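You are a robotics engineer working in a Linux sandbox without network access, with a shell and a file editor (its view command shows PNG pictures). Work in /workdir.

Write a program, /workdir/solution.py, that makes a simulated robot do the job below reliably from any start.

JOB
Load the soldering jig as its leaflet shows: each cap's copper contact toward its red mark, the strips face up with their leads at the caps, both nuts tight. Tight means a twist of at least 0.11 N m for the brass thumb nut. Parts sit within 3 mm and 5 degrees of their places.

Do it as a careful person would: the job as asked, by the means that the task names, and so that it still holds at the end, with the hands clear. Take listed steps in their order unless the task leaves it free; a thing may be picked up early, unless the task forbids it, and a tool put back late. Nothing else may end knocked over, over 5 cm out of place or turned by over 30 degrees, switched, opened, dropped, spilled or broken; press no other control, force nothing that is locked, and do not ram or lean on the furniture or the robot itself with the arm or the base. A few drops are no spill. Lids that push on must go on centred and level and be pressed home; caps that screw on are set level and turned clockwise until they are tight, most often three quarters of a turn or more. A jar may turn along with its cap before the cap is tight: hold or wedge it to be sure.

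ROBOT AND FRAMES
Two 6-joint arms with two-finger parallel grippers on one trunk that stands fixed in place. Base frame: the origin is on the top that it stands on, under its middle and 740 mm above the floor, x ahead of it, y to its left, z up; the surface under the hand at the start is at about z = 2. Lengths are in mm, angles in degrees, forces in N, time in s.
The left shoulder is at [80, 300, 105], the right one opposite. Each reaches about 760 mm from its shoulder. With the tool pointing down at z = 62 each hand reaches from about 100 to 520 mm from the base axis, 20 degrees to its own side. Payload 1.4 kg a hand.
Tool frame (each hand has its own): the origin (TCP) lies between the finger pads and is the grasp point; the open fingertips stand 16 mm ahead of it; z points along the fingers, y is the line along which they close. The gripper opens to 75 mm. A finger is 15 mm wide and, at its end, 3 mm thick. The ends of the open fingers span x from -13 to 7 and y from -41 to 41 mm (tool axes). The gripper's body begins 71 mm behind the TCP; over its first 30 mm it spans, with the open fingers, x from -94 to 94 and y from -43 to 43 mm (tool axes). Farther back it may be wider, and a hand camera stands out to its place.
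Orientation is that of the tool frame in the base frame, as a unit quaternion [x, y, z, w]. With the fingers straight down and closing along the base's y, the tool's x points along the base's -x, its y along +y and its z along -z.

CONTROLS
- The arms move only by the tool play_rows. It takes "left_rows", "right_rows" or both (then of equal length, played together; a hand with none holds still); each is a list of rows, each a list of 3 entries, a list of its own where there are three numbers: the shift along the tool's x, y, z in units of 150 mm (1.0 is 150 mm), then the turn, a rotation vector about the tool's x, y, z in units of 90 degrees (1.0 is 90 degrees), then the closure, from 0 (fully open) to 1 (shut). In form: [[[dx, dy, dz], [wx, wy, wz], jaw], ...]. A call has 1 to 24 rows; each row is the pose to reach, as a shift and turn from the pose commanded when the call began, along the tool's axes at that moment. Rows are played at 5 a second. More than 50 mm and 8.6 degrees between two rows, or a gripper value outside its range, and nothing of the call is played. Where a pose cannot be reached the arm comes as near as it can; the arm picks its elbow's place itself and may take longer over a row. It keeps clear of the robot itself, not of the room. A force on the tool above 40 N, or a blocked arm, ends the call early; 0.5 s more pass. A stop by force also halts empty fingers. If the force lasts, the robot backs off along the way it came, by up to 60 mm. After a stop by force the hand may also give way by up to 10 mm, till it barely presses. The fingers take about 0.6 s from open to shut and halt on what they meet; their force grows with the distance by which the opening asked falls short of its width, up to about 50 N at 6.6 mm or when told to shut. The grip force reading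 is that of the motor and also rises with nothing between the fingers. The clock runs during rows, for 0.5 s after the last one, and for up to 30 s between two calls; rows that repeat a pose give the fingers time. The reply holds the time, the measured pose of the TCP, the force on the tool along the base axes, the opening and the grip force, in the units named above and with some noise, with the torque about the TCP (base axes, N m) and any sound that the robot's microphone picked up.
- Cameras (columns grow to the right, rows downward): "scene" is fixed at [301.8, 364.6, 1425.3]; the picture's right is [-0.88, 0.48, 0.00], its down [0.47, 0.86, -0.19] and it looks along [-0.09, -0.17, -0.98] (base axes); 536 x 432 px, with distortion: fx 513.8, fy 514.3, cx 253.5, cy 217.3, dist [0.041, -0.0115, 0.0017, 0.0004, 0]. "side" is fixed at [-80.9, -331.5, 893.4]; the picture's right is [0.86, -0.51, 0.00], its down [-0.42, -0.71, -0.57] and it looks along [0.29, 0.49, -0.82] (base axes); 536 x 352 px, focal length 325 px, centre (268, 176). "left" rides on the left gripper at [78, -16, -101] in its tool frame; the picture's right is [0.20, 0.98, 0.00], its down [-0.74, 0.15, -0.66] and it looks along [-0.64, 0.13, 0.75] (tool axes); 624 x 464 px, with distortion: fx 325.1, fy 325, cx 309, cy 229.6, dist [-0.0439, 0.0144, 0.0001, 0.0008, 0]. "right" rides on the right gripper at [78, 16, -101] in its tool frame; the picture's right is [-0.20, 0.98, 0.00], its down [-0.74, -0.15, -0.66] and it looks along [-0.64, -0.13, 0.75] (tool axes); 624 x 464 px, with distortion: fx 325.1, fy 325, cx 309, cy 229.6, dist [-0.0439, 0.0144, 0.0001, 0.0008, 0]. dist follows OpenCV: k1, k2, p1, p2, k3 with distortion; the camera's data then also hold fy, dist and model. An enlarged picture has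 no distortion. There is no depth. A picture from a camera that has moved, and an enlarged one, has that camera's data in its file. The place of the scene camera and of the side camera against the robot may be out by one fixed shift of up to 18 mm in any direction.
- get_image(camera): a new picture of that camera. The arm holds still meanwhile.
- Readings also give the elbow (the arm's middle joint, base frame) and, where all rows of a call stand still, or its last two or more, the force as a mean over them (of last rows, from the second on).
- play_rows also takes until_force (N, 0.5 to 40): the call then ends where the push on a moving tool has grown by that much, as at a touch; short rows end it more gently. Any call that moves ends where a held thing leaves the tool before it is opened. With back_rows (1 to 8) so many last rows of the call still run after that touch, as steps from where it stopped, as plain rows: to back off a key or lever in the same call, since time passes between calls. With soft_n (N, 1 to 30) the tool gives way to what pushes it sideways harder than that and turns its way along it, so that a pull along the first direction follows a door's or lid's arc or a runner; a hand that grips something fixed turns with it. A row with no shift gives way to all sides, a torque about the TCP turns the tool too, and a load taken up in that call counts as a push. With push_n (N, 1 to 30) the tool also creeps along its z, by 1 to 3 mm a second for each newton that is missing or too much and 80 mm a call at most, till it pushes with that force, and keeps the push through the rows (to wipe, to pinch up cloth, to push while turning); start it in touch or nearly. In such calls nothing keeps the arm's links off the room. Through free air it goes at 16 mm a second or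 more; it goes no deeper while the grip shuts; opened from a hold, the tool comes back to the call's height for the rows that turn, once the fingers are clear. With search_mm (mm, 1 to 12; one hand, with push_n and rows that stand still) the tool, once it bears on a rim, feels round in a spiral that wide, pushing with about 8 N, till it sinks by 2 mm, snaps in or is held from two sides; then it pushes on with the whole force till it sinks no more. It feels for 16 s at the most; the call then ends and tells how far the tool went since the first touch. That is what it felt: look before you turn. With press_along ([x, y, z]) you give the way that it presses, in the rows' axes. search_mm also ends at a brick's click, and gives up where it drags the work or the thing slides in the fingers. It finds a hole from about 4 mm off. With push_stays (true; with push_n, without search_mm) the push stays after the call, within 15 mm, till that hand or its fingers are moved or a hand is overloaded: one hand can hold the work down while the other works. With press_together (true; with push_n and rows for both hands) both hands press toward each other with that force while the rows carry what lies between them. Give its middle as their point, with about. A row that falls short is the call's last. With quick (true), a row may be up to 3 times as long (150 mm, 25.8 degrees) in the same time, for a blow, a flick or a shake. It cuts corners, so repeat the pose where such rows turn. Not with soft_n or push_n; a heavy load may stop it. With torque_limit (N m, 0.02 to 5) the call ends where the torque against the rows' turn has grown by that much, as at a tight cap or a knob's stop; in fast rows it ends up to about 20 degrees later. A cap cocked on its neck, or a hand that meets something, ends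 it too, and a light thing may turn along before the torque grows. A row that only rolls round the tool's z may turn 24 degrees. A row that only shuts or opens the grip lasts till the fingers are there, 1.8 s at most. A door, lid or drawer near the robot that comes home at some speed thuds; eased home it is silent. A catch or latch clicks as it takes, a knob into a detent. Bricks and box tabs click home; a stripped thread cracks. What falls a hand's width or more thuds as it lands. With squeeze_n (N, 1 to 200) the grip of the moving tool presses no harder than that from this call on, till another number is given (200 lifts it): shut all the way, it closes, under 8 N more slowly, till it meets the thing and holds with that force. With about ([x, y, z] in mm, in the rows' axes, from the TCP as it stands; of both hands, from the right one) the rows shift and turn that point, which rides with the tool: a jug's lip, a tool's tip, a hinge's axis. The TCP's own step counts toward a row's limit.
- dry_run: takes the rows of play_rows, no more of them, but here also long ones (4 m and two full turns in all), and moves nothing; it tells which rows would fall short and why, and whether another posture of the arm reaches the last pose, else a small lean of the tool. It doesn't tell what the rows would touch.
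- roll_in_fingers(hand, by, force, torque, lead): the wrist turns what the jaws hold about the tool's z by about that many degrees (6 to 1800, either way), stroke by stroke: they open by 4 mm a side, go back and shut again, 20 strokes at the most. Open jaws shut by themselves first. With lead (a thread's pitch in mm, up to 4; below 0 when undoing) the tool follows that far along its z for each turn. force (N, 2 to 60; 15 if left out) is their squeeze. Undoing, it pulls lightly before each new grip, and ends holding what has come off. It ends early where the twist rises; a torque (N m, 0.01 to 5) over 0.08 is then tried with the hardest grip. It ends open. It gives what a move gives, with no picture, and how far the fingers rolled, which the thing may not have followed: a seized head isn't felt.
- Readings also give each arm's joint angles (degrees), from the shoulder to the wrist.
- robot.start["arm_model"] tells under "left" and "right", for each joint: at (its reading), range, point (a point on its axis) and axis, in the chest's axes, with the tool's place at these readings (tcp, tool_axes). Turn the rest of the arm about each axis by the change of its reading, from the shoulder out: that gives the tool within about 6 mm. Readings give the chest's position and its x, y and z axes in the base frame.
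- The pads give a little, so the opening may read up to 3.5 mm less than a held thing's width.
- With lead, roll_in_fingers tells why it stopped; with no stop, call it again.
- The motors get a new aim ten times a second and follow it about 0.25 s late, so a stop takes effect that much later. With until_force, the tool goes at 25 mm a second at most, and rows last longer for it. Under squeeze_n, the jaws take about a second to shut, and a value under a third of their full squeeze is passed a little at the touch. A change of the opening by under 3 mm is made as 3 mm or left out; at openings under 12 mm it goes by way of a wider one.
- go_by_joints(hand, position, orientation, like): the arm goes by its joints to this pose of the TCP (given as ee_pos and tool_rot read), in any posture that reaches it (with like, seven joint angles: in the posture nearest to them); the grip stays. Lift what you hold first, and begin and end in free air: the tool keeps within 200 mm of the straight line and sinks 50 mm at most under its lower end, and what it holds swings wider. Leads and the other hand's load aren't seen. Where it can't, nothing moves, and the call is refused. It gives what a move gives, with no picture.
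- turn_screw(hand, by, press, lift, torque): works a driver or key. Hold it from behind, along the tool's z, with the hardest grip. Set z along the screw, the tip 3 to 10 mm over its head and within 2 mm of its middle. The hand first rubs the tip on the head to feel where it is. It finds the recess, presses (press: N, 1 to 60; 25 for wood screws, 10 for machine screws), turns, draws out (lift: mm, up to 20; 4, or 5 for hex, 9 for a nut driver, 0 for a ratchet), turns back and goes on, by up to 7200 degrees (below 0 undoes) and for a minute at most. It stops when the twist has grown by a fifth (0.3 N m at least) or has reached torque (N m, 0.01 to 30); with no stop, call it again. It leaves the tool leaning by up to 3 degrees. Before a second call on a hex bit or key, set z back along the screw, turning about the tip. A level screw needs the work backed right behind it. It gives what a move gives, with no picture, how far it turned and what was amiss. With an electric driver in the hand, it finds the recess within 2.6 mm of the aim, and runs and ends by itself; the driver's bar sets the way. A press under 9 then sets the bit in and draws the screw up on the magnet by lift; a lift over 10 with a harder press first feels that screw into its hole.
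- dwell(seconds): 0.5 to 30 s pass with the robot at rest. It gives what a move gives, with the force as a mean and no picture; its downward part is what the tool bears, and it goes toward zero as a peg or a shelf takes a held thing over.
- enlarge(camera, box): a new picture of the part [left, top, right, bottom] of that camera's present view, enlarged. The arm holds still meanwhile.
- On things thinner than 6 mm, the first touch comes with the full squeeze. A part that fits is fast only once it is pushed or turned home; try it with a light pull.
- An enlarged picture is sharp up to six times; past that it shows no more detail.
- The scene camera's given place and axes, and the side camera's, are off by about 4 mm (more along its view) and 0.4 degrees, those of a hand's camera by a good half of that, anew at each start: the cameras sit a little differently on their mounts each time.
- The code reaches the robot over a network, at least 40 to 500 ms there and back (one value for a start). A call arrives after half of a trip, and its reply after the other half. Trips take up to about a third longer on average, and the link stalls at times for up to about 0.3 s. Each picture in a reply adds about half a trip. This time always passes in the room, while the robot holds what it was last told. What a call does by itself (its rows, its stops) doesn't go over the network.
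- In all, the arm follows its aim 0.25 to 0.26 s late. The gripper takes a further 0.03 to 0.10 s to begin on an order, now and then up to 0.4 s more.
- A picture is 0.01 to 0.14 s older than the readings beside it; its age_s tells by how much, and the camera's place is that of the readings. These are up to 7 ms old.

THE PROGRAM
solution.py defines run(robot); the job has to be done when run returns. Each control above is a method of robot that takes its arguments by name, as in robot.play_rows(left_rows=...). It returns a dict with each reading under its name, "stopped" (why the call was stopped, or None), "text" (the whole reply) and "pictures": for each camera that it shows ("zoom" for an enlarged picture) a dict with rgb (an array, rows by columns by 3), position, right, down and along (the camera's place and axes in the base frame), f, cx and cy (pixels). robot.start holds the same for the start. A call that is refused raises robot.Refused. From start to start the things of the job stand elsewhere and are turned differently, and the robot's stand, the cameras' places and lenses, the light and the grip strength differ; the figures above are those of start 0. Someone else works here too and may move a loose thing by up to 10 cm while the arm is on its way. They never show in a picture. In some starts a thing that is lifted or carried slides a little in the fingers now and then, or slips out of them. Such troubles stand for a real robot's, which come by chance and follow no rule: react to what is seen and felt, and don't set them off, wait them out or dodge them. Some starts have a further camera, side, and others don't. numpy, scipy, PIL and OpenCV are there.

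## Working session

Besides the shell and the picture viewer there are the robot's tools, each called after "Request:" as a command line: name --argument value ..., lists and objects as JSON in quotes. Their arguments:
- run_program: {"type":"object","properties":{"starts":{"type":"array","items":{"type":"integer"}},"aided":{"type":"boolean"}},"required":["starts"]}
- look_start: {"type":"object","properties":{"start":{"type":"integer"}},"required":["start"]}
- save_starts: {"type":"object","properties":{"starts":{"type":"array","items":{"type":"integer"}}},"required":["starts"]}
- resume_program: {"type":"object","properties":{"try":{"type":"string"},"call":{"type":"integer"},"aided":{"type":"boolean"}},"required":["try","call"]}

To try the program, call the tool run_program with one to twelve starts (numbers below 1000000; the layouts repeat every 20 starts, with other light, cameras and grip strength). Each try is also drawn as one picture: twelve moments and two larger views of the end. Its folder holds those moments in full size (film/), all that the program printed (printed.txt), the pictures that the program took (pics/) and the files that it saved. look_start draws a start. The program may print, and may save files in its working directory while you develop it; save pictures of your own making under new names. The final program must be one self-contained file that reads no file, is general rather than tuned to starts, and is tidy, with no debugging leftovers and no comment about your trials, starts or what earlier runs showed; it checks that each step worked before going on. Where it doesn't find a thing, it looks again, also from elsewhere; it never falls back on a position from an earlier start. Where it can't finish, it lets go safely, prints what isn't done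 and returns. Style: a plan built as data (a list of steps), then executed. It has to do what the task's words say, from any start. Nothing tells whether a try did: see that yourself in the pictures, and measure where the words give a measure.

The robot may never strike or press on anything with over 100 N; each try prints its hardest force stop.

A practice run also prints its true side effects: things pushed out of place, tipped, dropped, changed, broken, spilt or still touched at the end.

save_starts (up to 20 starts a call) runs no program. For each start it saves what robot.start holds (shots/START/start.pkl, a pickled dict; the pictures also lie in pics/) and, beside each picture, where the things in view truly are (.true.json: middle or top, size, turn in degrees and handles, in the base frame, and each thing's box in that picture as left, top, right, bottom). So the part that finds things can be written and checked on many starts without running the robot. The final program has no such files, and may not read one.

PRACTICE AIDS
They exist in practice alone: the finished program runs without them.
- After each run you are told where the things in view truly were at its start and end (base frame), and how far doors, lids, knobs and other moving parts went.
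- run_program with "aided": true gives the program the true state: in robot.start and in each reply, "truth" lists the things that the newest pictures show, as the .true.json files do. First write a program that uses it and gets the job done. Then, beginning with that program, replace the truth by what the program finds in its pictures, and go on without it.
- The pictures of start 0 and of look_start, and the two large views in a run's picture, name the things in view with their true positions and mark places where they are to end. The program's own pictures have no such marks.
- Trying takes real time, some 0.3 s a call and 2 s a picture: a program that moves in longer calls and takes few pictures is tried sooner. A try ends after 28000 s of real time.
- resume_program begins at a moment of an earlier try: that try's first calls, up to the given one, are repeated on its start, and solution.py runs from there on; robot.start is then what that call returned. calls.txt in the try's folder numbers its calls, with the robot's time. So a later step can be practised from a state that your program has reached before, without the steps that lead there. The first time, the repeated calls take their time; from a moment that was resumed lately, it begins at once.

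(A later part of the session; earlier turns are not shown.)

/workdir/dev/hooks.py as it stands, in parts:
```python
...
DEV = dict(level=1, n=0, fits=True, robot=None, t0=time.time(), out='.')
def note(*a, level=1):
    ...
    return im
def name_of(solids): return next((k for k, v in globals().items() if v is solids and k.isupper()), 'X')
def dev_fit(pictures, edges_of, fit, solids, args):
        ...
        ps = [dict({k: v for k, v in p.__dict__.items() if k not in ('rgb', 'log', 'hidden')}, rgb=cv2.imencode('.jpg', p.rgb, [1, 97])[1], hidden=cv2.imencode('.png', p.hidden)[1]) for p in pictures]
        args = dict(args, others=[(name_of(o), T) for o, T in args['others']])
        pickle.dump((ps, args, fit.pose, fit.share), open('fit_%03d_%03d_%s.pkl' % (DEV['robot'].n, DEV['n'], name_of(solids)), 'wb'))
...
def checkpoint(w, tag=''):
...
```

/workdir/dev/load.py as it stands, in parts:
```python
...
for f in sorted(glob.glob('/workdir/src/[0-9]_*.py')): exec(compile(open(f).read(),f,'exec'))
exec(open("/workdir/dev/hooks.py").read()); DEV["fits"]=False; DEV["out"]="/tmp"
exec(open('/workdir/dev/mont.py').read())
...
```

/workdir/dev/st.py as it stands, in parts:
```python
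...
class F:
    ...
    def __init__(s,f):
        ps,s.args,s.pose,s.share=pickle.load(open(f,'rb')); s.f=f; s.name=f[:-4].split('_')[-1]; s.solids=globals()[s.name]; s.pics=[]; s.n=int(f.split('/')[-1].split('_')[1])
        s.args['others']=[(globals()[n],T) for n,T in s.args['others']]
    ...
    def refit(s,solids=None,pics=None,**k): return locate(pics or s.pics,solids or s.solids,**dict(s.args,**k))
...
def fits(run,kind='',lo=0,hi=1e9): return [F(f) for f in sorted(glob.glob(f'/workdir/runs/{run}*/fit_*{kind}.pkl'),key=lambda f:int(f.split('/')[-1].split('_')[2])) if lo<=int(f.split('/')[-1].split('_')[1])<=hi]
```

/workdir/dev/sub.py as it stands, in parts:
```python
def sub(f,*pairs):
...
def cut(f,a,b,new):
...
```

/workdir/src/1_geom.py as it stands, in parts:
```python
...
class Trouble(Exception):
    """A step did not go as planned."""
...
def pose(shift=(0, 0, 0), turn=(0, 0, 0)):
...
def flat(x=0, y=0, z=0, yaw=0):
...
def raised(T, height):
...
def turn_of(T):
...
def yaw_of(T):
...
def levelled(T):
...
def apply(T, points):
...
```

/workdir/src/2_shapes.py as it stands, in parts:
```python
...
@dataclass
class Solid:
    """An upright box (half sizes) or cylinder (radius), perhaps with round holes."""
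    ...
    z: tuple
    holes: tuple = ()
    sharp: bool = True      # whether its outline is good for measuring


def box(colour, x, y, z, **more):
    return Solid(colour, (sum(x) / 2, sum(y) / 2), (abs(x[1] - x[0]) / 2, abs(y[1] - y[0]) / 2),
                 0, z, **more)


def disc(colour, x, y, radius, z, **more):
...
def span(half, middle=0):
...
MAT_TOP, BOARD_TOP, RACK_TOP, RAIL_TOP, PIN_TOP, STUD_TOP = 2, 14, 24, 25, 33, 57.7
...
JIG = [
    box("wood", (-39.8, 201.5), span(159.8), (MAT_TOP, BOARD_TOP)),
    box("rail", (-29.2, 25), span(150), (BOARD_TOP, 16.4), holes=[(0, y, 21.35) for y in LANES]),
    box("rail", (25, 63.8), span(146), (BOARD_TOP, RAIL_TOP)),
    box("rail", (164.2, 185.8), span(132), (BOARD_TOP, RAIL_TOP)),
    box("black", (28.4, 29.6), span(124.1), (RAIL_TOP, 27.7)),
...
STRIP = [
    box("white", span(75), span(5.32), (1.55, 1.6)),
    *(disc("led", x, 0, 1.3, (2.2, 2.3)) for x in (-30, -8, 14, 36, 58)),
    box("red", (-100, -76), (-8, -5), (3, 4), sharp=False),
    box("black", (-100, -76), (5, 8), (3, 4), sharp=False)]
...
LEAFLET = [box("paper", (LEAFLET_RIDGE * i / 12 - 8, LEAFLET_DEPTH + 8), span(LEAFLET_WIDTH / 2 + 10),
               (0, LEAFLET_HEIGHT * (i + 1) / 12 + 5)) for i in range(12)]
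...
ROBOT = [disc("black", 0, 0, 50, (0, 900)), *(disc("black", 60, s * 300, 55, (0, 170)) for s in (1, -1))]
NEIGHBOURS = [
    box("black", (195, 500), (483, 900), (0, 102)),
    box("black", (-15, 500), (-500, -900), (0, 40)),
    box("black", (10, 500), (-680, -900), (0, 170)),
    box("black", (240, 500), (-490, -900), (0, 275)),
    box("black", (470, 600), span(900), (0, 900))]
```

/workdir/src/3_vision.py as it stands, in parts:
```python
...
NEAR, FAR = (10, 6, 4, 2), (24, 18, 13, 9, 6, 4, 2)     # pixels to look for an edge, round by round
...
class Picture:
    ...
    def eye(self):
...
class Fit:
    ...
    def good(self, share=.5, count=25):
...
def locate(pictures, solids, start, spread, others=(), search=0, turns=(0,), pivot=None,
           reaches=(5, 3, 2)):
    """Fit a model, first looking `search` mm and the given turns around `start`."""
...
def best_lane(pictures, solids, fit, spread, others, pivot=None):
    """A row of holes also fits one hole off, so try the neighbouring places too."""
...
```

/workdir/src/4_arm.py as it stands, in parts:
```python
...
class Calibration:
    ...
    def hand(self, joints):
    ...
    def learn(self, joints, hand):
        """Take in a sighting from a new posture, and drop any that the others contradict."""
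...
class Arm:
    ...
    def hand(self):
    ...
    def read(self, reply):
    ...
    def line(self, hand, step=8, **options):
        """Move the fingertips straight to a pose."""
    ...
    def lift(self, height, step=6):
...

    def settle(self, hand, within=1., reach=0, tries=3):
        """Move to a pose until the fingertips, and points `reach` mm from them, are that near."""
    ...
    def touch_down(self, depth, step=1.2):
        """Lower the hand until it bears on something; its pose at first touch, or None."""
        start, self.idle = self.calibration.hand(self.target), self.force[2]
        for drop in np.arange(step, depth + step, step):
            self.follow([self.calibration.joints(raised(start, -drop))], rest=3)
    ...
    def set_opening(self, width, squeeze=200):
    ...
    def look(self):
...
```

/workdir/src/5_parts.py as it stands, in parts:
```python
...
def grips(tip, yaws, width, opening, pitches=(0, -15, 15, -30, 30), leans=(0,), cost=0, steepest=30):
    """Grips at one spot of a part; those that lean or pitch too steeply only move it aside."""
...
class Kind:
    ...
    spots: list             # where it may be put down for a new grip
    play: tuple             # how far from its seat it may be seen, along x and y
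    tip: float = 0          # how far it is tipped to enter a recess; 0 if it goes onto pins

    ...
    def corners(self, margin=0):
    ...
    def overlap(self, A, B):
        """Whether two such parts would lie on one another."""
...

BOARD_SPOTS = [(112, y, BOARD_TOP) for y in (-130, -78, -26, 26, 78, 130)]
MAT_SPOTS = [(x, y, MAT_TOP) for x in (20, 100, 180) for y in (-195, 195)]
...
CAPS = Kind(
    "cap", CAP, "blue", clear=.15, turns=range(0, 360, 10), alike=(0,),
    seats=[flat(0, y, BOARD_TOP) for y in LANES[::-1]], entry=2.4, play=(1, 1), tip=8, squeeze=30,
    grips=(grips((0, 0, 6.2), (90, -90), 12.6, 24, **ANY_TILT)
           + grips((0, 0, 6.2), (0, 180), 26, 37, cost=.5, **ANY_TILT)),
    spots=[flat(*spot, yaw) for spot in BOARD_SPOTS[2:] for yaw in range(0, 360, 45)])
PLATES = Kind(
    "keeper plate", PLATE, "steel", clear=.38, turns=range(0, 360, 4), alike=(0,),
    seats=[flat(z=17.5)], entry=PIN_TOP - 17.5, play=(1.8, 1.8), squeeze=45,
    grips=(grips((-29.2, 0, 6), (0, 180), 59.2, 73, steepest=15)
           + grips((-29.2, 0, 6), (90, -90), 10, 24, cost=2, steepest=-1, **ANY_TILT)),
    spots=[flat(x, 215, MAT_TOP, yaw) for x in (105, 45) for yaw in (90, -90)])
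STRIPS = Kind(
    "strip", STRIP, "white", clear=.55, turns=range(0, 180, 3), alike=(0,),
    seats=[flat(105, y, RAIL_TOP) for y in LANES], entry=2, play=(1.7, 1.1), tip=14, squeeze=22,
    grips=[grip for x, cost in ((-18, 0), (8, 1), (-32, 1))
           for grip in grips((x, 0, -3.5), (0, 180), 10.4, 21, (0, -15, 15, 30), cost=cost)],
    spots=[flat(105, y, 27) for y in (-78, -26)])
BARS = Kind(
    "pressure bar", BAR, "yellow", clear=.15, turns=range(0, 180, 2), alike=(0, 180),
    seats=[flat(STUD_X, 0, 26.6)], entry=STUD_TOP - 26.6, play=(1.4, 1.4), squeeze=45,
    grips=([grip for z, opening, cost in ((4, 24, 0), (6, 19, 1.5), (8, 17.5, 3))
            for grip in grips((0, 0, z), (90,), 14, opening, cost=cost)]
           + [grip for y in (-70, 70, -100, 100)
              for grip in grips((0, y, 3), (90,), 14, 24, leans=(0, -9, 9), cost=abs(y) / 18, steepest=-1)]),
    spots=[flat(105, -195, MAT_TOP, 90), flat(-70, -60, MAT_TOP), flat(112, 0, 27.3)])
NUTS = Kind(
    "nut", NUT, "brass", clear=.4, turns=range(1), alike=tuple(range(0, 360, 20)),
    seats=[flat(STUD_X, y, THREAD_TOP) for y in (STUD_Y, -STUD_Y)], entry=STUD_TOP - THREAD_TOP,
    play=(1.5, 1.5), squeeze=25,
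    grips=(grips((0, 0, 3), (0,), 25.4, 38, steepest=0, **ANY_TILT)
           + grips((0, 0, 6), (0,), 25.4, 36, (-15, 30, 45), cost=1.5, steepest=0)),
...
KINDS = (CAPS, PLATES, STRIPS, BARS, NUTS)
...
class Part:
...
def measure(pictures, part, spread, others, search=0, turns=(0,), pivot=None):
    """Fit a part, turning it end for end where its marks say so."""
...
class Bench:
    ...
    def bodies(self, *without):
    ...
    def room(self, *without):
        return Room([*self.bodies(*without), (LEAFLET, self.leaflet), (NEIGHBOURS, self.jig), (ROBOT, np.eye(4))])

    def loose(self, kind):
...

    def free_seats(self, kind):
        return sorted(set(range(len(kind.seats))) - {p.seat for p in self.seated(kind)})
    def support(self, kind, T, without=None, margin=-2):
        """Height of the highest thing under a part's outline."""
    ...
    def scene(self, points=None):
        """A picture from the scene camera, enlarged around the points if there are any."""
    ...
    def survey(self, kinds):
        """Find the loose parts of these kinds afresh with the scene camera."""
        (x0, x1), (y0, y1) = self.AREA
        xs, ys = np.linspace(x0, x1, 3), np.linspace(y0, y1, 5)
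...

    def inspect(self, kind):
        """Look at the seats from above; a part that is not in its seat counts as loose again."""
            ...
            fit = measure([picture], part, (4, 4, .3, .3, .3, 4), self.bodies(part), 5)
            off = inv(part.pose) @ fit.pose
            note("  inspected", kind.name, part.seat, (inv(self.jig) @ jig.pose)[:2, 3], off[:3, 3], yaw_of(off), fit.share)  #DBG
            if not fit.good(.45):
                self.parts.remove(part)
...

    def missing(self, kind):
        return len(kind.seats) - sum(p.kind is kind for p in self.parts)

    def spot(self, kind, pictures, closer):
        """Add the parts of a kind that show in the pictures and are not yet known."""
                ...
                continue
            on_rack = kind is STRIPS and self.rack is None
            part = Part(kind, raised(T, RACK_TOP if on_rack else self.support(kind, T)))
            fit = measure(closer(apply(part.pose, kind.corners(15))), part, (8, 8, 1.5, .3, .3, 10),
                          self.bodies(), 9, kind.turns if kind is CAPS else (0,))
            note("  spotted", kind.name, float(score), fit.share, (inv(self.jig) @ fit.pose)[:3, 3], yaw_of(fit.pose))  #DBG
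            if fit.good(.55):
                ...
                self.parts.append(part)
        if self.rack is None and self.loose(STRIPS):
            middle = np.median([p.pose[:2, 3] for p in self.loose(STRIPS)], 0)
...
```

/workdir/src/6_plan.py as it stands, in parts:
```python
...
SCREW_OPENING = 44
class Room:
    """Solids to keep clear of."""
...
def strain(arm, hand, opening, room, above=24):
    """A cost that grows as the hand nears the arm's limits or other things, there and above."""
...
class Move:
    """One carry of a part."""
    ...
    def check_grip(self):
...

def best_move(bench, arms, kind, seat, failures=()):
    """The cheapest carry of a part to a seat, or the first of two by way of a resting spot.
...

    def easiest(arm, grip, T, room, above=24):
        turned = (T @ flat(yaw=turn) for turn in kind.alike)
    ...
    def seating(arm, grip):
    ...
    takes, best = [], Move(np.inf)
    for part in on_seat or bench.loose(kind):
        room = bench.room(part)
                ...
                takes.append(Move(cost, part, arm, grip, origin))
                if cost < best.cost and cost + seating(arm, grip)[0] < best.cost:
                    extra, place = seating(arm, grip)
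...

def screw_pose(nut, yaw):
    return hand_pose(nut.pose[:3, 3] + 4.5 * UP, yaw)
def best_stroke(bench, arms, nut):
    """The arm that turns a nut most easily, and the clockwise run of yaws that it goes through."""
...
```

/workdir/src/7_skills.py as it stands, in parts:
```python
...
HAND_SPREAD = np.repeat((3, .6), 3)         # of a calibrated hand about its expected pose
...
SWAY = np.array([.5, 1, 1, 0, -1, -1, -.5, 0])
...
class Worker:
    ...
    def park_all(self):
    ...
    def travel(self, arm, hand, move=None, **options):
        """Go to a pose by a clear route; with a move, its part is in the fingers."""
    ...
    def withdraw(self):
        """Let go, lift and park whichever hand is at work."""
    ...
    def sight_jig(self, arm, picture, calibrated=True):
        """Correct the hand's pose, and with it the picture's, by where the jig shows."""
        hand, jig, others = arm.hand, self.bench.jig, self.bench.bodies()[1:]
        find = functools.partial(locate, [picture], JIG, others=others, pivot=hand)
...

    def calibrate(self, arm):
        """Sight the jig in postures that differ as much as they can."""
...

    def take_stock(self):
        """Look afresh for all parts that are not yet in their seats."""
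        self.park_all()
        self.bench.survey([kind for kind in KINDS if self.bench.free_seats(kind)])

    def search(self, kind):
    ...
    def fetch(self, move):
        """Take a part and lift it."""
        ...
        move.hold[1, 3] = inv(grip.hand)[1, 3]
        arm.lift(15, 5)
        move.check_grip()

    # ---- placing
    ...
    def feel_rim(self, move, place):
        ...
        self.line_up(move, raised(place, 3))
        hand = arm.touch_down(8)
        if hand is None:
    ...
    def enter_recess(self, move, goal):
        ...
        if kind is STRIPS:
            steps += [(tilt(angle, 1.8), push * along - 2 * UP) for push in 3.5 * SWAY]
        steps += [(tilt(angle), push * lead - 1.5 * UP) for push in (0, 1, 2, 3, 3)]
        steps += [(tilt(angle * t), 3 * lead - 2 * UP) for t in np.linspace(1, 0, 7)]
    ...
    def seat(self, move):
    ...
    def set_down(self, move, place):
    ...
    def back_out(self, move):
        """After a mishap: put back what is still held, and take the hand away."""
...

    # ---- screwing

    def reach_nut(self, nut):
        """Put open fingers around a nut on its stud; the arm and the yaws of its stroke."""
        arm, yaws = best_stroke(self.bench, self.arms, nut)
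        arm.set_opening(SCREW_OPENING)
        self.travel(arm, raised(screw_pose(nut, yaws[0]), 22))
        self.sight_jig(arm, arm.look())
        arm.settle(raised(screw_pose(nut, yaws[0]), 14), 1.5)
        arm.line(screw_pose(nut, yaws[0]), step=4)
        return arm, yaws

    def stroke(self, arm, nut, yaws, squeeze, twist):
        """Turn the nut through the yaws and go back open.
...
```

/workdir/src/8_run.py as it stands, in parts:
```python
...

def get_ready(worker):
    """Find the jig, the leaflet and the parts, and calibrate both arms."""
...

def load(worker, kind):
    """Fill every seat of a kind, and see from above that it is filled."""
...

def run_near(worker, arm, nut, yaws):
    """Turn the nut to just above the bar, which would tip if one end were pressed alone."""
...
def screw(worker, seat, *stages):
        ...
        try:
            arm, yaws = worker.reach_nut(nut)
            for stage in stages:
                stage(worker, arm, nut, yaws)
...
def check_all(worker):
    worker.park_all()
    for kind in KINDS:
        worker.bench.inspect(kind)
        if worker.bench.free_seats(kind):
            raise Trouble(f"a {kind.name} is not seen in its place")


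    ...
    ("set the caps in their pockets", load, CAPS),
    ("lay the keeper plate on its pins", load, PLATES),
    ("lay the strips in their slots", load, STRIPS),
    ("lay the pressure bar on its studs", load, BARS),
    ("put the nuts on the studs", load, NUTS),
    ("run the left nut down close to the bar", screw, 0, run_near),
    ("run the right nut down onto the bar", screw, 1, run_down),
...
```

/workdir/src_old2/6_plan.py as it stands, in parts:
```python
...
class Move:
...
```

View /tmp/a.png

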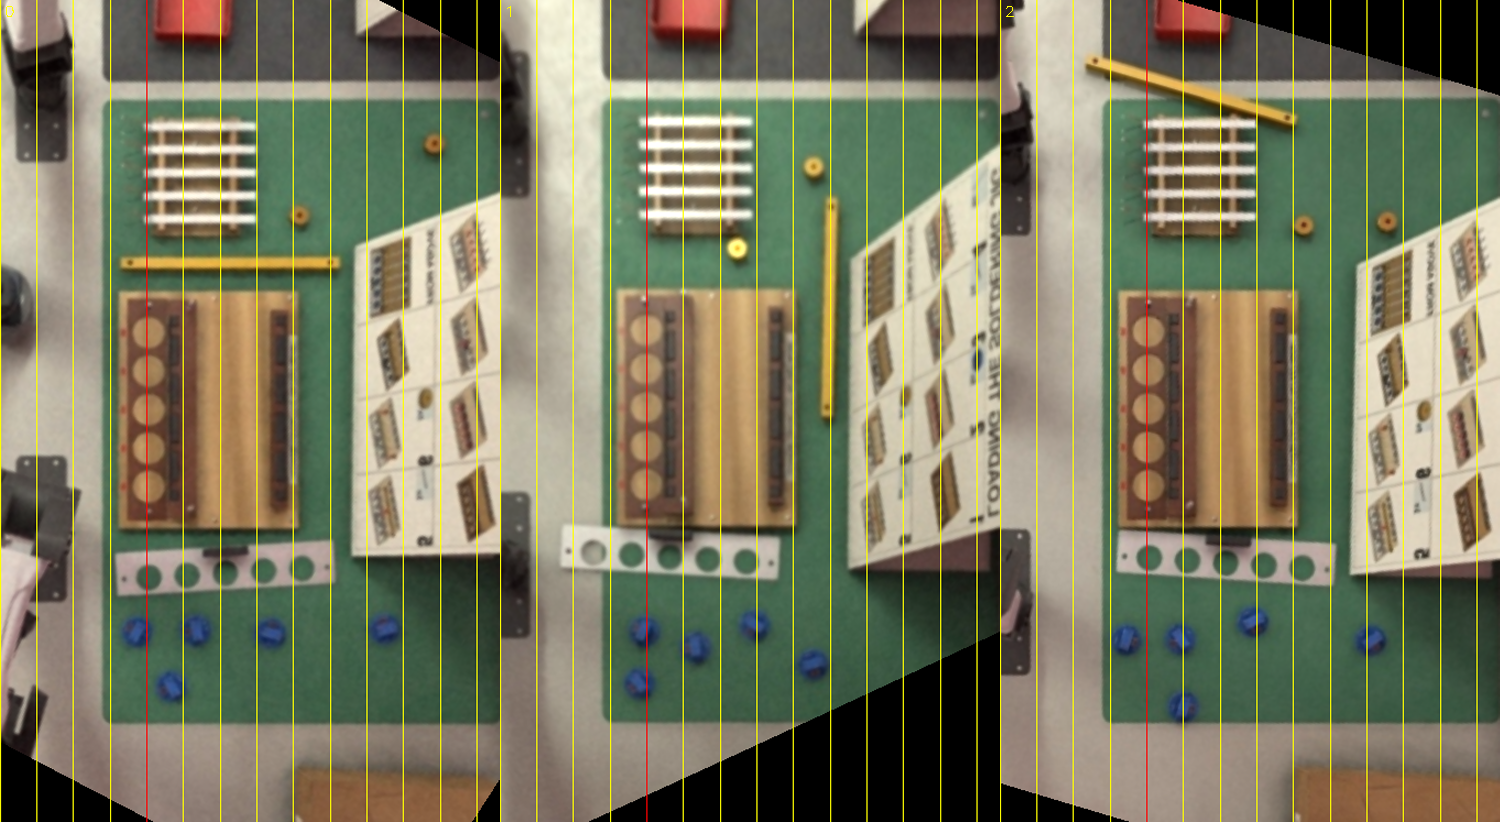

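```bash
cd /workdir && cp -r src src_old3 && cat dev/sub.py && cat > /tmp/e1.py <<'E'
exec(open('dev/sub.py').read())
sub('src/1_geom.py' if 'class Solid' in open('src/1_geom.py').read() else 'src/2_shapes.py',
'''    sharp: bool = True      # whether its outline is good for measuring
''','''    sharp: bool = True      # whether its outline is good for measuring

    def shifted(self, shift):
        return replace(self, centre=self.centre + shift[:2], z=self.z + shift[2])

    def padded(self, margin):
        return replace(self, radius=self.radius + margin, z=np.add(self.z, span(margin)))
''')
sub('src/4_arm.py',
'def settle(self, hand, within=1., reach=0, tries=3):','def settle(self, hand, within=1., reach=0, tries=5):',
'self.calibration.hand(self.target), self.force[2]\n','self.calibration.hand(self.target), np.clip(self.force[2], -1, 2)\n')
sub('src/5_parts.py',
'''    play: tuple             # how far from its seat it may be seen, along x and y
''','''    play: tuple             # how far from their places its corners may be seen, along x and y
''',
'entry=2.4, play=(1, 1)','entry=2.4, play=(1.6, 1.6)',
'play=(1.8, 1.8)','play=(2.3, 2.3)','play=(1.7, 1.1)','play=(1.7, 1.3)','play=(1.4, 1.4)','play=(2.5, 2.5)',
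'play=(1.5, 1.5)','play=(2, 2)',
'flat(-70, -60, MAT_TOP)','flat(-80, -60, MAT_TOP)',
'''        return Room([*self.bodies(*without), (LEAFLET, self.leaflet), (NEIGHBOURS, self.jig), (ROBOT, np.eye(4))])
''','''        """All that the arms must keep clear of, with a wider berth for parts in their seats."""
        seated = [p for p in self.parts if p.seat is not None and p not in without]
        return Room([*self.bodies(*without, *seated), (LEAFLET, self.leaflet), (NEIGHBOURS, self.jig),
                     (ROBOT, np.eye(4)), *(([s.padded(3) for s in p.kind.solids], p.pose) for p in seated)])

    def landmarks(self):
        """The jig's model with the strips that lie in its slots, and the other bodies."""
        strips = self.seated(STRIPS)
        solids = [s.shifted(STRIPS.seats[p.seat][:3, 3]) for p in strips for s in STRIP]
        return JIG + solids, self.bodies(*strips)[1:]
''',
'''            fit = measure(closer(apply(part.pose, kind.corners(15))), part, (8, 8, 1.5, .3, .3, 10),
                          self.bodies(), 9, kind.turns if kind is CAPS else (0,))
''','''            search = 25 if kind is BARS else 9
            fit = measure(closer(apply(part.pose, kind.corners(search + 6))), part, (8, 8, 1.5, .3, .3, 10),
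                          self.bodies(), search, kind.turns if kind is CAPS else (0,))
''')
cut('src/5_parts.py','    def inspect(self, kind):','    def missing(self, kind):','''    def sight_seated(self, part):
        """Measure from above a part that was put into its seat."""
        kind, others, spread = part.kind, self.bodies(part), (3, 3, .3, .3, .3, 4)
        picture = self.scene(apply(part.pose, kind.corners(60)))
        jig = locate([picture], JIG, self.jig, (.5, .5, .01, .01, .01, .1), self.bodies()[1:])
        picture.pose = self.jig @ inv(jig.pose) @ picture.pose
        fit = measure([picture], part, spread, others)
        if not fit.good(.6):
            turns = range(-40, 41, 8) if kind is CAPS else (-4, 0, 4)
            fit = max(fit, measure([picture], part, spread, others, 5, turns), key=Fit.score)
        note("  inspected", kind.name, part.seat, (inv(part.pose) @ fit.pose)[:3, 3], yaw_of(inv(part.pose) @ fit.pose), fit.share)  #DBG
        return fit

    def inspect(self, kind):
        """A part that is not seen in its seat counts as loose again."""
        for part in self.seated(kind):
            fit, points = self.sight_seated(part), kind.corners() * (not kind.solids[0].radius)
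            off = inv(self.jig @ kind.seats[part.seat]) @ fit.pose
            shifts = apply(inv(part.pose) @ fit.pose, points) - points
            if not fit.good(.45):
                self.parts.remove(part)
            elif (abs(shifts[:, :2]) > kind.play).any() or kind is CAPS and abs(yaw_of(off)) > CAP_PLAY:
                part.pose, part.seat = levelled(fit.pose), None

''')
sub('src/5_parts.py','''            off = inv(self.jig @ kind.seats[part.seat]) @ fit.pose
            shifts = apply(inv(part.pose) @ fit.pose, points) - points
''','''            off = inv(part.pose) @ fit.pose
            shifts = apply(off, points) - points
''','''BOARD_SPOTS = [''','''CAP_PLAY = 3.5      # degrees that a cap may seem turned in its pocket
BOARD_SPOTS = [''')
sub('dev/hooks.py',"def name_of(solids): return next(","def name_of(solids): return 'JIG' if solids[0] is JIG[0] else next(",
"args = dict(args, others=[(name_of(o), T) for o, T in args['others']])","args = dict(args, others=[(name_of(o), T) for o, T in args['others']], extra=[s.__dict__ for s in solids[len(JIG):]] if solids[0] is JIG[0] else [])")
sub('dev/st.py',"s.solids=globals()[s.name];","s.solids=globals()[s.name]+[Solid(**d) for d in s.args.pop('extra',[])];")
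E
python3 /tmp/e1.py && cat dev/load.py && cat > /tmp/t1.py <<'E'
exec(open('dev/st.py').read())
DEV['fits']=False
for run,ns in (('028_start3',(735,859,898,931)),('028_start0',(720,849)),('028_start1/',(580,592)),('028_start2',(637,808)),('028_start5',(516,526))):
    for n in ns:
        f=fits(run.rstrip('/') if run!='028_start1/' else '028_start1','JIG',n,n)
        f=[x for x in f if x.f.split('/')[-2]==run.rstrip('/')][0]
        jig=f.args['start']; hand=f.args['pivot']; oth=f.args['others']
        st=[T for s,T in oth if s is STRIP]; rest=[(s,T) for s,T in oth if s is not STRIP]
        sol=JIG+[s.shifted((inv(jig)@T)[:3,3]) for T in st for s in STRIP]
        a=f.refit(); b=f.refit(sol,others=rest)
        print(run,n,*[x for fit in (a,b) for x in ((jig@inv(fit.pose)@hand-hand)[:3,3],round(fit.share,2),fit.matched,'|')])
E
OPENBLAS_NUM_THREADS=1 python3 /tmp/t1.py
```

```text
def sub(f,*pairs):
    s=open('/workdir/src/'+f).read()
    for a,b in zip(pairs[::2],pairs[1::2]):
        assert a in s,a
        s=s.replace(a,b)
    open('/workdir/src/'+f,'w').write(s)

def cut(f,a,b,new):
    s=open('/workdir/src/'+f).read(); i=s.index(a); j=s.index(b,i) if b else len(s)
    open('/workdir/src/'+f,'w').write(s[:i]+new+s[j:])
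0 [205.5 140. ] ('left', 22, np.float64(-252.0), 15, array([-103.,   26.])) ('left', 22, np.float64(-0.0), 18, array([-50.,  84.]))
1 [255.5 -10. ] ('left', 22, np.float64(-0.0), 14, array([-31., 104.])) ('right', 22, np.float64(-217.0), 15, array([-103.,   31.]))
2 [255.5 190. ] ('left', 22, np.float64(-245.0), 19, array([-99.,  32.])) ('left', 22, np.float64(-0.0), 19, array([-40.,  95.]))
3 [255.5 140. ] ('left', 22, np.float64(-252.0), 14, array([-104.,   28.])) ('left', 22, np.float64(-14.0), 13, array([-32., 105.]))
4 [205.5 140. ] ('left', 22, np.float64(-252.0), 15, array([-103.,   26.])) ('left', 22, np.float64(-0.0), 18, array([-50.,  84.]))
5 [256.5 -10. ] ('left', 22, np.float64(-0.0), 14, array([-31., 104.])) ('right', 22, np.float64(-217.0), 15, array([-103.,   31.]))
6 [255.5 190. ] ('left', 22, np.float64(-245.0), 19, array([-99.,  32.])) ('left', 22, np.float64(-0.0), 19, array([-40.,  95.]))
7 [255.5 -10. ] ('left', 22, np.float64(-0.0), 14, array([-31., 104.])) ('right', 22, np.float64(-217.0), 15, array([-103.,   31.]))
8 [205.5 140. ] ('left', 22, np.float64(-252.0), 15, array([-103.,   26.])) ('left', 22, np.float64(-0.0), 18, array([-50.,  84.]))
9 [255.5 140. ] ('left', 22, np.float64(-252.0), 14, array([-104.,   28.])) ('left', 22, np.float64(-14.0), 13, array([-32., 105.]))
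10 [255.5  90. ] ('left', 22, np.float64(-266.0), 17, array([-101.,   31.])) ('right', 22, np.float64(-203.0), 13, array([-105.,   32.]))
11 [255.5 -10. ] ('left', 22, np.float64(-0.0), 14, array([-31., 104.])) ('right', 22, np.float64(-217.0), 15, array([-103.,   31.]))
12 [255.5  90. ] ('left', 22, np.float64(-266.0), 17, array([-101.,   31.])) ('right', 22, np.float64(-203.0), 13, array([-105.,   32.]))
13 [205.5 140. ] ('left', 22, np.float64(-252.0), 15, array([-103.,   26.])) ('left', 22, np.float64(-0.0), 18, array([-50.,  84.]))
14 [255.5  40. ] ('left', 22, np.float64(-273.0), 13, array([-105.,   29.])) ('right', 22, np.float64(-210.0), 15, array([-103.,   32.]))
15 [255.5 140. ] ('left', 22, np.float64(-252.0), 14, array([-104.,   28.])) ('left', 22, np.float64(-14.0), 13, array([-32., 105.]))
16 [255.5  90. ] ('left', 22, np.float64(-266.0), 17, array([-101.,   31.])) ('right', 22, np.float64(-203.0), 13, array([-105.,   32.]))
17 [255.5  90. ] ('left', 22, np.float64(-266.0), 17, array([-101.,   31.])) ('right', 22, np.float64(-203.0), 13, array([-105.,   32.]))
18 [255.5 -10. ] ('left', 22, np.float64(-0.0), 14, array([-31., 104.])) ('right', 22, np.float64(-217.0), 15, array([-103.,   31.]))
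19 [256.5  40. ] ('left', 22, np.float64(-273.0), 13, array([-105.,   29.])) ('right', 22, np.float64(-210.0), 15, array([-103.,   32.]))Traceback (most recent call last):
  File "/tmp/e1.py", line 2, in <module>
    sub('src/1_geom.py' if 'class Solid' in open('src/1_geom.py').read() else 'src/2_shapes.py',
    ~~~^^^^^^^^^^^^^^^^^^^^^^^^^^^^^^^^^^^^^^^^^^^^^^^^^^^^^^^^^^^^^^^^^^^^^^^^^^^^^^^^^^^^^^^^^
    '''    sharp: bool = True      # whether its outline is good for measuring
    ^^^^^^^^^^^^^^^^^^^^^^^^^^^^^^^^^^^^^^^^^^^^^^^^^^^^^^^^^^^^^^^^^^^^^^^^^^
    ...<6 lines>...
            return replace(self, radius=self.radius + margin, z=np.add(self.z, span(margin)))
            ^^^^^^^^^^^^^^^^^^^^^^^^^^^^^^^^^^^^^^^^^^^^^^^^^^^^^^^^^^^^^^^^^^^^^^^^^^^^^^^^^
    ''')
    ^^^^
  File "<string>", line 2, in sub
FileNotFoundError: [Errno 2] No such file or directory: '/workdir/src/src/2_shapes.py'
```

```bash
cd /workdir && mkdir -p /tmp/w && sed -e "s#'src/1_geom.py' if 'class Solid' in open('src/1_geom.py').read() else 'src/2_shapes.py'#'2_shapes.py'#; s#'src/#'#g; s#'dev/hooks#'../dev/hooks#; s#'dev/st.py'#'../dev/st.py'#" /tmp/e1.py > /tmp/w/e1.py && python3 /tmp/w/e1.py && cat dev/load.py && cat > /tmp/w/t1.py <<'E'
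exec(open('dev/st.py').read())
DEV['fits']=False
for run,ns in (('028_start3',(735,859,898,931)),('028_start0',(720,849)),('028_start1',(580,592)),('028_start2',(637,808)),('028_start5',(516,526))):
    for n in ns:
        f=[x for x in fits(run,'JIG',n,n) if x.f.split('/')[-2]==run][0]
        jig=f.args['start']; hand=f.args['pivot']; oth=f.args['others']
        st=[T for s,T in oth if s is STRIP]; rest=[(s,T) for s,T in oth if s is not STRIP]
        sol=JIG+[s.shifted((inv(jig)@T)[:3,3]) for T in st for s in STRIP]
        a=f.refit(); b=f.refit(sol,others=rest)
        print(run,n,*[x for fit in (a,b) for x in ((jig@inv(fit.pose)@hand-hand)[:3,3],round(fit.share,2),fit.matched,'|')])
E
OPENBLAS_NUM_THREADS=1 python3 /tmp/w/t1.py
```

```text
import glob,pickle,json,time,sys
for f in sorted(glob.glob('/workdir/src/[0-9]_*.py')): exec(compile(open(f).read(),f,'exec'))
exec(open("/workdir/dev/hooks.py").read()); DEV["fits"]=False; DEV["out"]="/tmp"
exec(open('/workdir/dev/mont.py').read())
np.set_printoptions(precision=2,suppress=True,linewidth=170)
br=lambda im,g=1.6:np.clip(im*float(g),0,255).astype(np.uint8)
def read(r,h):
    T=pose(r[h+'_ee_pos']); T[:3,:3]=Rotation.from_quat(r[h+'_tool_rot']).as_matrix(); return T
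028_start3 735 [-0.48 -0.19 -0.7 ] 0.56 150 | [0.34 0.19 0.04] 0.73 473 |
028_start3 859 [-0.7   0.04 -0.23] 0.57 154 | [-0.13  0.21  0.34] 0.73 459 |
028_start3 898 [-0.2   0.8  -0.65] 0.73 165 | [-0.48  0.22 -0.73] 0.81 279 |
028_start3 931 [ 0.95 -0.61  0.22] 0.58 167 | [ 0.9  -0.24  0.62] 0.75 497 |
028_start0 720 [ 0.55  0.41 -0.93] 0.72 146 | [ 0.64 -0.62 -0.23] 0.8 250 |
028_start0 849 [ 0.25 -0.26 -0.55] 0.68 150 | [-0.25 -1.22 -0.63] 0.77 258 |
028_start1 580 [-1.1   0.3  -1.65] 0.55 105 | [-1.4   0.4  -1.63] 0.68 223 |
028_start1 592 [-0.52 -0.5  -2.25] 0.53 101 | [-0.22 -0.33 -1.79] 0.66 214 |
028_start2 637 [ 0.5   0.11 -0.35] 0.69 135 | [ 0.32  0.14 -0.61] 0.78 228 |
028_start2 808 [ 0.4  -0.42 -0.1 ] 0.7 145 | [ 0.16 -0.29 -0.1 ] 0.78 238 |
028_start5 516 [-1.26 -1.28 -3.41] 0.29 94 | [ 0.26 -1.32 -0.94] 0.67 234 |
028_start5 526 [-0.31 -1.15 -2.46] 0.42 107 | [-0.08 -0.99 -1.64] 0.68 224 |
```

```bash
cd /workdir && cat > /tmp/w/e2.py <<'E'
exec(open('dev/sub.py').read())
cut('5_parts.py','    def inspect(self, kind):','    def missing(self, kind):','''    def in_seat(self, part):
        kind, fit = part.kind, self.sight_seated(part)
        off, points = inv(part.pose) @ fit.pose, kind.corners() * (not kind.solids[0].radius)
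        return (fit.good(.45) and (abs(apply(off, points) - points)[:, :2] < kind.play).all()
                and (kind is not CAPS or abs(yaw_of(off)) < CAP_PLAY))

    def inspect(self, kinds):
        """Forget the parts of these kinds that were seated but are not seen in their seats."""
        self.parts = [p for p in self.parts if p.seat is None or p.kind not in kinds or self.in_seat(p)]

''')
cut('5_parts.py','            on_rack = kind is STRIPS','        if self.rack is None and self.loose','''            seats = [Part(kind, self.jig @ kind.seats[i], i) for i in self.free_seats(kind)]
            part = next((p for p in seats if norm((p.pose - T)[:2, 3]) < 20 and self.in_seat(p)), None)
            self.parts += [part] if part else self.confirmed(kind, T, closer)
''')
sub('5_parts.py','''    def spot(self, kind, pictures, closer):''','''    def confirmed(self, kind, T, closer):
        """The loose part that a closer look shows near T, as a list of one or none."""
        part = Part(kind, raised(T, RACK_TOP if kind is STRIPS and self.rack is None else self.support(kind, T)))
        search = 25 if kind is BARS else 9
        fit = measure(closer(apply(part.pose, kind.corners(search + 6))), part, (8, 8, 1.5, .3, .3, 10),
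                      self.bodies(), search, kind.turns if kind is CAPS else (0,))
        note("  spotted", kind.name, fit.share, (inv(self.jig) @ fit.pose)[:3, 3], yaw_of(fit.pose))  #DBG
        return [Part(kind, levelled(fit.pose))] if fit.good(.55) else []

    def spot(self, kind, pictures, closer):''',
'''    def free_seats(self, kind):''','''    def on_jig(self, kinds):
        """The parts of these kinds that lie above the jig's board, in the order of loading."""
        return [p for kind in kinds for p in self.parts if p.kind is kind and p.pose[2, 3] > BOARD_TOP + 1]

    def free_seats(self, kind):''',
'''CAP_PLAY = 3.5      # degrees that a cap may seem turned in its pocket
''','''CAP_PLAY = 3.5      # degrees that a cap may seem turned in its pocket
CAP_TURNING_GRIPS = grips((0, 0, 8.5), (0, 180), 26, 36)
''')
cut('6_plan.py','def best_move(','    def easiest(','''def best_move(bench, arms, kind, failures, in_the_way=()):
    """The cheapest carry of a part to its seat, or the first of two by way of a resting spot.

    A part that is in the way goes onto the mat. A part that lies on the seat goes before
    others, and a way that has failed before costs more.
    """
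    seat = min(bench.free_seats(kind), default=0)
    goal = bench.jig @ kind.seats[seat]
    first = in_the_way or [part for part in bench.loose(kind) if kind.overlap(part.pose, goal)]
    seat_room, spot_room = bench.room(*first), bench.room()
    spots = [bench.jig @ T for T in kind.spots if not in_the_way or T[2, 3] == MAT_TOP]
    ways = [(arm, grip) for arm in arms for grip in kind.grips]

''')
sub('6_plan.py','for part in on_seat or bench.loose(kind):','for part in first or bench.loose(kind):',
'                if cost < best.cost and cost + seating(arm, grip)[0] < best.cost:','                if not in_the_way and cost < best.cost and cost + seating(arm, grip)[0] < best.cost:',
'''def screw_pose(''','''def best_turn(bench, arms, cap, seen):
    """The arm and grip that most easily turn a cap from how it is seen to how it belongs."""
    room = bench.room(cap)
    cost, arm, grip = min(
        ((grip.cost + sum(strain(arm, T @ grip.hand, grip.opening, room) for T in (seen, cap.pose)), arm, grip)
         for arm in arms for grip in CAP_TURNING_GRIPS), key=lambda way: way[0])
    if cost == np.inf:
        raise Trouble("neither hand can turn the cap back")
    return arm, grip


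def screw_pose(''')
cut('7_skills.py','        hand, jig, others = arm.hand, self.bench.jig','    def calibrate(self','''        hand, jig, (solids, others) = arm.hand, self.bench.jig, self.bench.landmarks()
        find = functools.partial(locate, [picture], solids, others=others, pivot=hand)
        fit = find(jig, HAND_SPREAD, reaches=NEAR) if calibrated else Fit(jig)
        if not fit.good(.58, 140):
            if calibrated:
                fit = find(jig, 2 * HAND_SPREAD, search=12, reaches=FAR)
            else:
                fit = max((find(jig @ flat(y=y), 6 * HAND_SPREAD, search=30, turns=(-6, -2, 2, 6), reaches=FAR)
                           for y in range(-45, 46, 15)), key=Fit.score)
                fit = best_lane([picture], solids, fit, 6 * HAND_SPREAD, others, hand)
            if not fit.good(.65, 300):
                note("    jig NOT seen", (jig @ inv(fit.pose) @ hand - hand)[:3, 3], turn_of(jig @ inv(fit.pose)), fit.share, fit.matched)  #DBG
                return
        note("    jig seen", (jig @ inv(fit.pose) @ hand - hand)[:3, 3], turn_of(jig @ inv(fit.pose)), fit.share, fit.matched)  #DBG
        arm.calibration.learn(arm.joints, jig @ inv(fit.pose) @ hand)
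        picture.pose = arm.hand @ arm.mount

''')
sub('7_skills.py','''    def take_stock(self):
        """Look afresh for all parts that are not yet in their seats."""
        self.park_all()
        self.bench.survey([kind for kind in KINDS if self.bench.free_seats(kind)])
''','''    def take_stock(self, kinds=()):
        """Check the seats of these kinds, and look afresh for all parts that are not in theirs."""
        self.park_all()
        self.bench.inspect(kinds)
        self.bench.survey([kind for kind in KINDS if self.bench.free_seats(kind)])
''',
'''        arm.lift(15, 5)
        move.check_grip()
''','''        engaged = any(kind.overlap(part.pose, self.bench.jig @ T) for T in kind.seats)
        part.seat = None
        arm.lift(15 + kind.entry * engaged, 5)
        move.check_grip()
''',
'hand = arm.touch_down(8)','hand = arm.touch_down(13)',
'''            steps += [(tilt(angle, 1.8), push * along - 2 * UP) for push in 3.5 * SWAY]
''','''            # Toward the caps first: the other way, a lead could drop behind a cap and drag it round.
            steps += [(tilt(angle, 1.8), -push * goal[:3, 0] - 2 * UP) for push in 3.5 * SWAY]
''',
'''    # ---- screwing

    def reach_nut(self, nut):
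        """Put open fingers around a nut on its stud; the arm and the yaws of its stroke."""
        arm, yaws = best_stroke(self.bench, self.arms, nut)
        arm.set_opening(SCREW_OPENING)
        self.travel(arm, raised(screw_pose(nut, yaws[0]), 22))
        self.sight_jig(arm, arm.look())
        arm.settle(raised(screw_pose(nut, yaws[0]), 14), 1.5)
        arm.line(screw_pose(nut, yaws[0]), step=4)
        return arm, yaws
''','''    # ---- turning

    def reach_into_jig(self, arm, hand, opening):
        """Put open fingers around a part that is in its seat."""
        arm.set_opening(opening)
        self.travel(arm, raised(hand, 22))
        self.sight_jig(arm, arm.look())
        arm.settle(raised(hand, 12), 1.5)
        arm.line(hand, step=4)

    def turn_back(self, cap, yaw):
        """Turn a cap in its pocket from this yaw to its proper one."""
        seen = cap.pose @ flat(yaw=yaw)
        arm, grip = best_turn(self.bench, self.arms, cap, seen)
        self.reach_into_jig(arm, seen @ grip.hand, grip.opening)
        arm.set_opening(0, 12)
        Move(0, cap, arm, grip).check_grip()
        arm.line(cap.pose @ grip.hand)
        arm.set_opening(grip.opening)
        arm.lift(22)
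''')
cut('8_run.py','def load(worker, kind):','def run_near(','''def carry(worker, kind, failures, in_the_way):
    """Make the next move with a part of this kind; whether it went as planned."""
    move = None
    try:
        move = best_move(worker.bench, worker.arms, kind, failures, in_the_way)
        note("move", kind.name, move.seat, move.arm.side, move.cost, apply(inv(worker.bench.jig), move.origin[:3, 3]), "to", apply(inv(worker.bench.jig), move.goal[:3, 3]), move.grip.width, move.grip.hand[2, :2])  #DBG
        worker.fetch(move)
        if move.seat is None:
            worker.set_down(move, move.goal)
        else:
            worker.seat(move)
        return True
    except (Trouble, worker.robot.Refused) as trouble:
        print(f"Trying again: {trouble}")
        note("TROUBLE", kind.name, trouble, level=0)  #DBG
        if move:
            failures.append(move)
            worker.back_out(move)
        return False


def load(worker, *kinds):
    """Fill every seat of these kinds, each of which lies on those before it."""
    bench, failures, planned = worker.bench, [], False
    for _ in range(TRIES):
        if not planned:
            worker.take_stock(kinds)
        kind = next((kind for kind in kinds if bench.free_seats(kind)), None)
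        if kind is None:
            return
        covering = bench.on_jig(kinds[kinds.index(kind) + 1:])[-1:]
        if not covering and not bench.loose(kind):
            worker.search(kind)
        done = carry(worker, covering[0].kind if covering else kind, failures, covering)
        planned = done and not covering and bench.loose(kind)
        checkpoint(worker, kind.name)  #DBG
    raise Trouble("too many tries failed")


def straighten_caps(worker):
    """Turn back any cap that the leads of its strip have dragged round."""
    for cap in worker.bench.seated(CAPS):
        for tries_left in (3, 2, 1, 0):
            worker.park_all()
            yaw = yaw_of(inv(cap.pose) @ worker.bench.sight_seated(cap).pose)
            if abs(yaw) < CAP_PLAY:
                break
            if not tries_left:
                raise Trouble("a cap stays turned")
            note("TROUBLE cap turned", yaw, level=0)  #DBG
            try:
                worker.turn_back(cap, yaw)
            except (Trouble, worker.robot.Refused) as trouble:
                print(f"Trying again: {trouble}")
                worker.withdraw()


''')
sub('8_run.py','''            arm, yaws = worker.reach_nut(nut)
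''','''            arm, yaws = best_stroke(worker.bench, worker.arms, nut)
            worker.reach_into_jig(arm, screw_pose(nut, yaws[0]), SCREW_OPENING)
''','''    for kind in KINDS:
        worker.bench.inspect(kind)
        if worker.bench.free_seats(kind):
            raise Trouble(f"a {kind.name} is not seen in its place")
''','''    worker.bench.inspect(KINDS)
    for kind in KINDS:
        if worker.bench.free_seats(kind):
            raise Trouble(f"a {kind.name} is not seen in its place")
''',
'load, PLATES)','load, CAPS, PLATES)',
'''    ("lay the pressure bar on its studs", load, BARS),
    ("put the nuts on the studs", load, NUTS),
''','''    ("see that the caps still face their marks", straighten_caps),
    ("lay the pressure bar on its studs", load, STRIPS, BARS),
    ("put the nuts on the studs", load, STRIPS, BARS, NUTS),
''','''def get_ready(worker):''','''TRIES = 25      # carries at the most in one step


def get_ready(worker):''')
sub('5_parts.py','''        """Find the loose parts of these kinds afresh with the scene camera."""
        (x0''','''        """Find the loose parts of these kinds afresh with the scene camera."""
        (x0''')
E
python3 /tmp/w/e2.py && cat dev/plantest.py && cat > /tmp/w/t2.py <<'E'
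exec(open('dev/st.py').read())
import collections
res=collections.defaultdict(list)
for d in sorted(glob.glob('runs/028_*')):
    run=d.split('/')[1]
    fs=[x for x in fits(run,'',600) if x.f.split('/')[-2]==run]
    n0=int([l for l in open(d+'/notes.txt') if 'draw the hands' in l][0][1:].split()[0])
    for f in fs:
        if f.n>n0 and f.name!='JIG':
            kind=next(k for k in KINDS if k.solids is f.solids); part=Part(kind,f.args['start']); others=f.args['others']; spread=(3,3,.3,.3,.3,4)
            fit=measure(f.pics,part,spread,others); first=fit.share
            if not fit.good(.6):
                fit=max(fit,measure(f.pics,part,spread,others,5,range(-40,41,8) if kind is CAPS else (-4,0,4)),key=Fit.score)
            off,points=inv(part.pose)@fit.pose,kind.corners()*(not kind.solids[0].radius)
            sh=abs(apply(off,points)-points)[:,:2].max(0)
            res[kind.name].append((*sh,abs(yaw_of(off)),fit.share))
            if (sh>np.array(kind.play)*.75).any() or fit.share<.55 or kind is CAPS and abs(yaw_of(off))>2: print(run,f.n,kind.name,sh,round(yaw_of(off),1),round(first,2),round(fit.share,2),fit.matched)
for k,v in res.items(): print(k,len(v),np.percentile(v,50,axis=0),np.percentile(v,90,axis=0))
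E
OPENBLAS_NUM_THREADS=1 python3 /tmp/w/t2.py
```

```text
exec(open('dev/load.py').read())
class R: pass
def bench_of(s):
    r=R(); r.start=pickle.load(open(f'shots/{s}/start.pkl','rb')); w=Worker(r); b=w.bench
    th={}
    for f in glob.glob(f'shots/{s}/pics/*.true.json'):
        for t in json.load(open(f))['things']: th[(t['name'],tuple(t['centre']))]=t
    th=list(th.values()); st=[t['centre'] for t in th if 'strip' in t['name']]
    b.jig=flat(st[0][0]-53.5,max(c[1] for c in st)+254); b.rack=b.jig@flat(68,-316); b.leaflet=b.jig@flat(280,0)
    for t in th:
        n,c,y=t['name'],t['centre'],t['yaw']
        if 'switch cap' in n: b.parts.append(Part(CAPS,flat(*c[:2],2,y+180)))
        if 'strip' in n: b.parts.append(Part(STRIPS,flat(c[0]+14.5,c[1],24,0)))
        if 'plate' in n: b.parts.append(Part(PLATES,flat(*c[:2],2,y+90)@flat(7,0)))
        if 'bar' in n: b.parts.append(Part(BARS,flat(*c[:2],2,y+90)))
        if 'nut' in n: b.parts.append(Part(NUTS,flat(*c[:2],2,0)))
        if 'jig leaflet' in n: b.leaflet=flat(*c[:2],0,y+90)@flat(-96.5)
    return w
if __name__=='__main__':
  for s in map(int,sys.argv[1:]):
    w=bench_of(s); b=w.bench; o=[]; t0=time.time()
    for k in KINDS:
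        for i in range(len(k.seats)):
            for leg in range(3):
                L=b.loose(k)
                if not L: break
                try: m=best_move(b,w.arms,k,i)
                except Trouble:
                    o.append('!!%s%s'%(k.name.split()[-1],[apply(inv(b.jig),p.pose[:3,3])[:2].round().tolist() for p in L])); L[0].pose=b.jig@k.seats[i]; L[0].seat=i; break
                p=m.part; pitch=90-np.degrees(np.arccos(m.grip.hand[2,0])); g=''
                a=m.arm; a.joints=a.calibration.joints(raised(m.origin@m.grip.hand,15))
                try: route_to(a,raised(m.goal@m.grip.hand,k.entry+16),b.room(p),round(m.grip.width),(k,inv(m.grip.hand)))
                except Trouble: g='NOWAY'
                o.append('%s%s%.0f/p%d%s%s%s'%(k.name.split()[-1][0],m.arm.side[0].upper(),m.cost,round(-pitch),'l'*int(abs(m.grip.hand[2,1])>.05)+'o'*int(k is BARS and abs(m.grip.hand[1,3])>5),'' if m.seat is not None else '>',g)); p.pose=m.goal
                if m.seat is not None: p.seat=i; break
    print(s,b.jig[:2,3],*o,'%.0fs'%(time.time()-t0),flush=True)Traceback (most recent call last):
  File "/tmp/w/t2.py", line 6, in <module>
    fs=[x for x in fits(run,'',600) if x.f.split('/')[-2]==run]
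                   ~~~~^^^^^^^^^^^^
  File "<string>", line 19, in fits
  File "<string>", line 12, in __init__
KeyError: 'HOLES'
```

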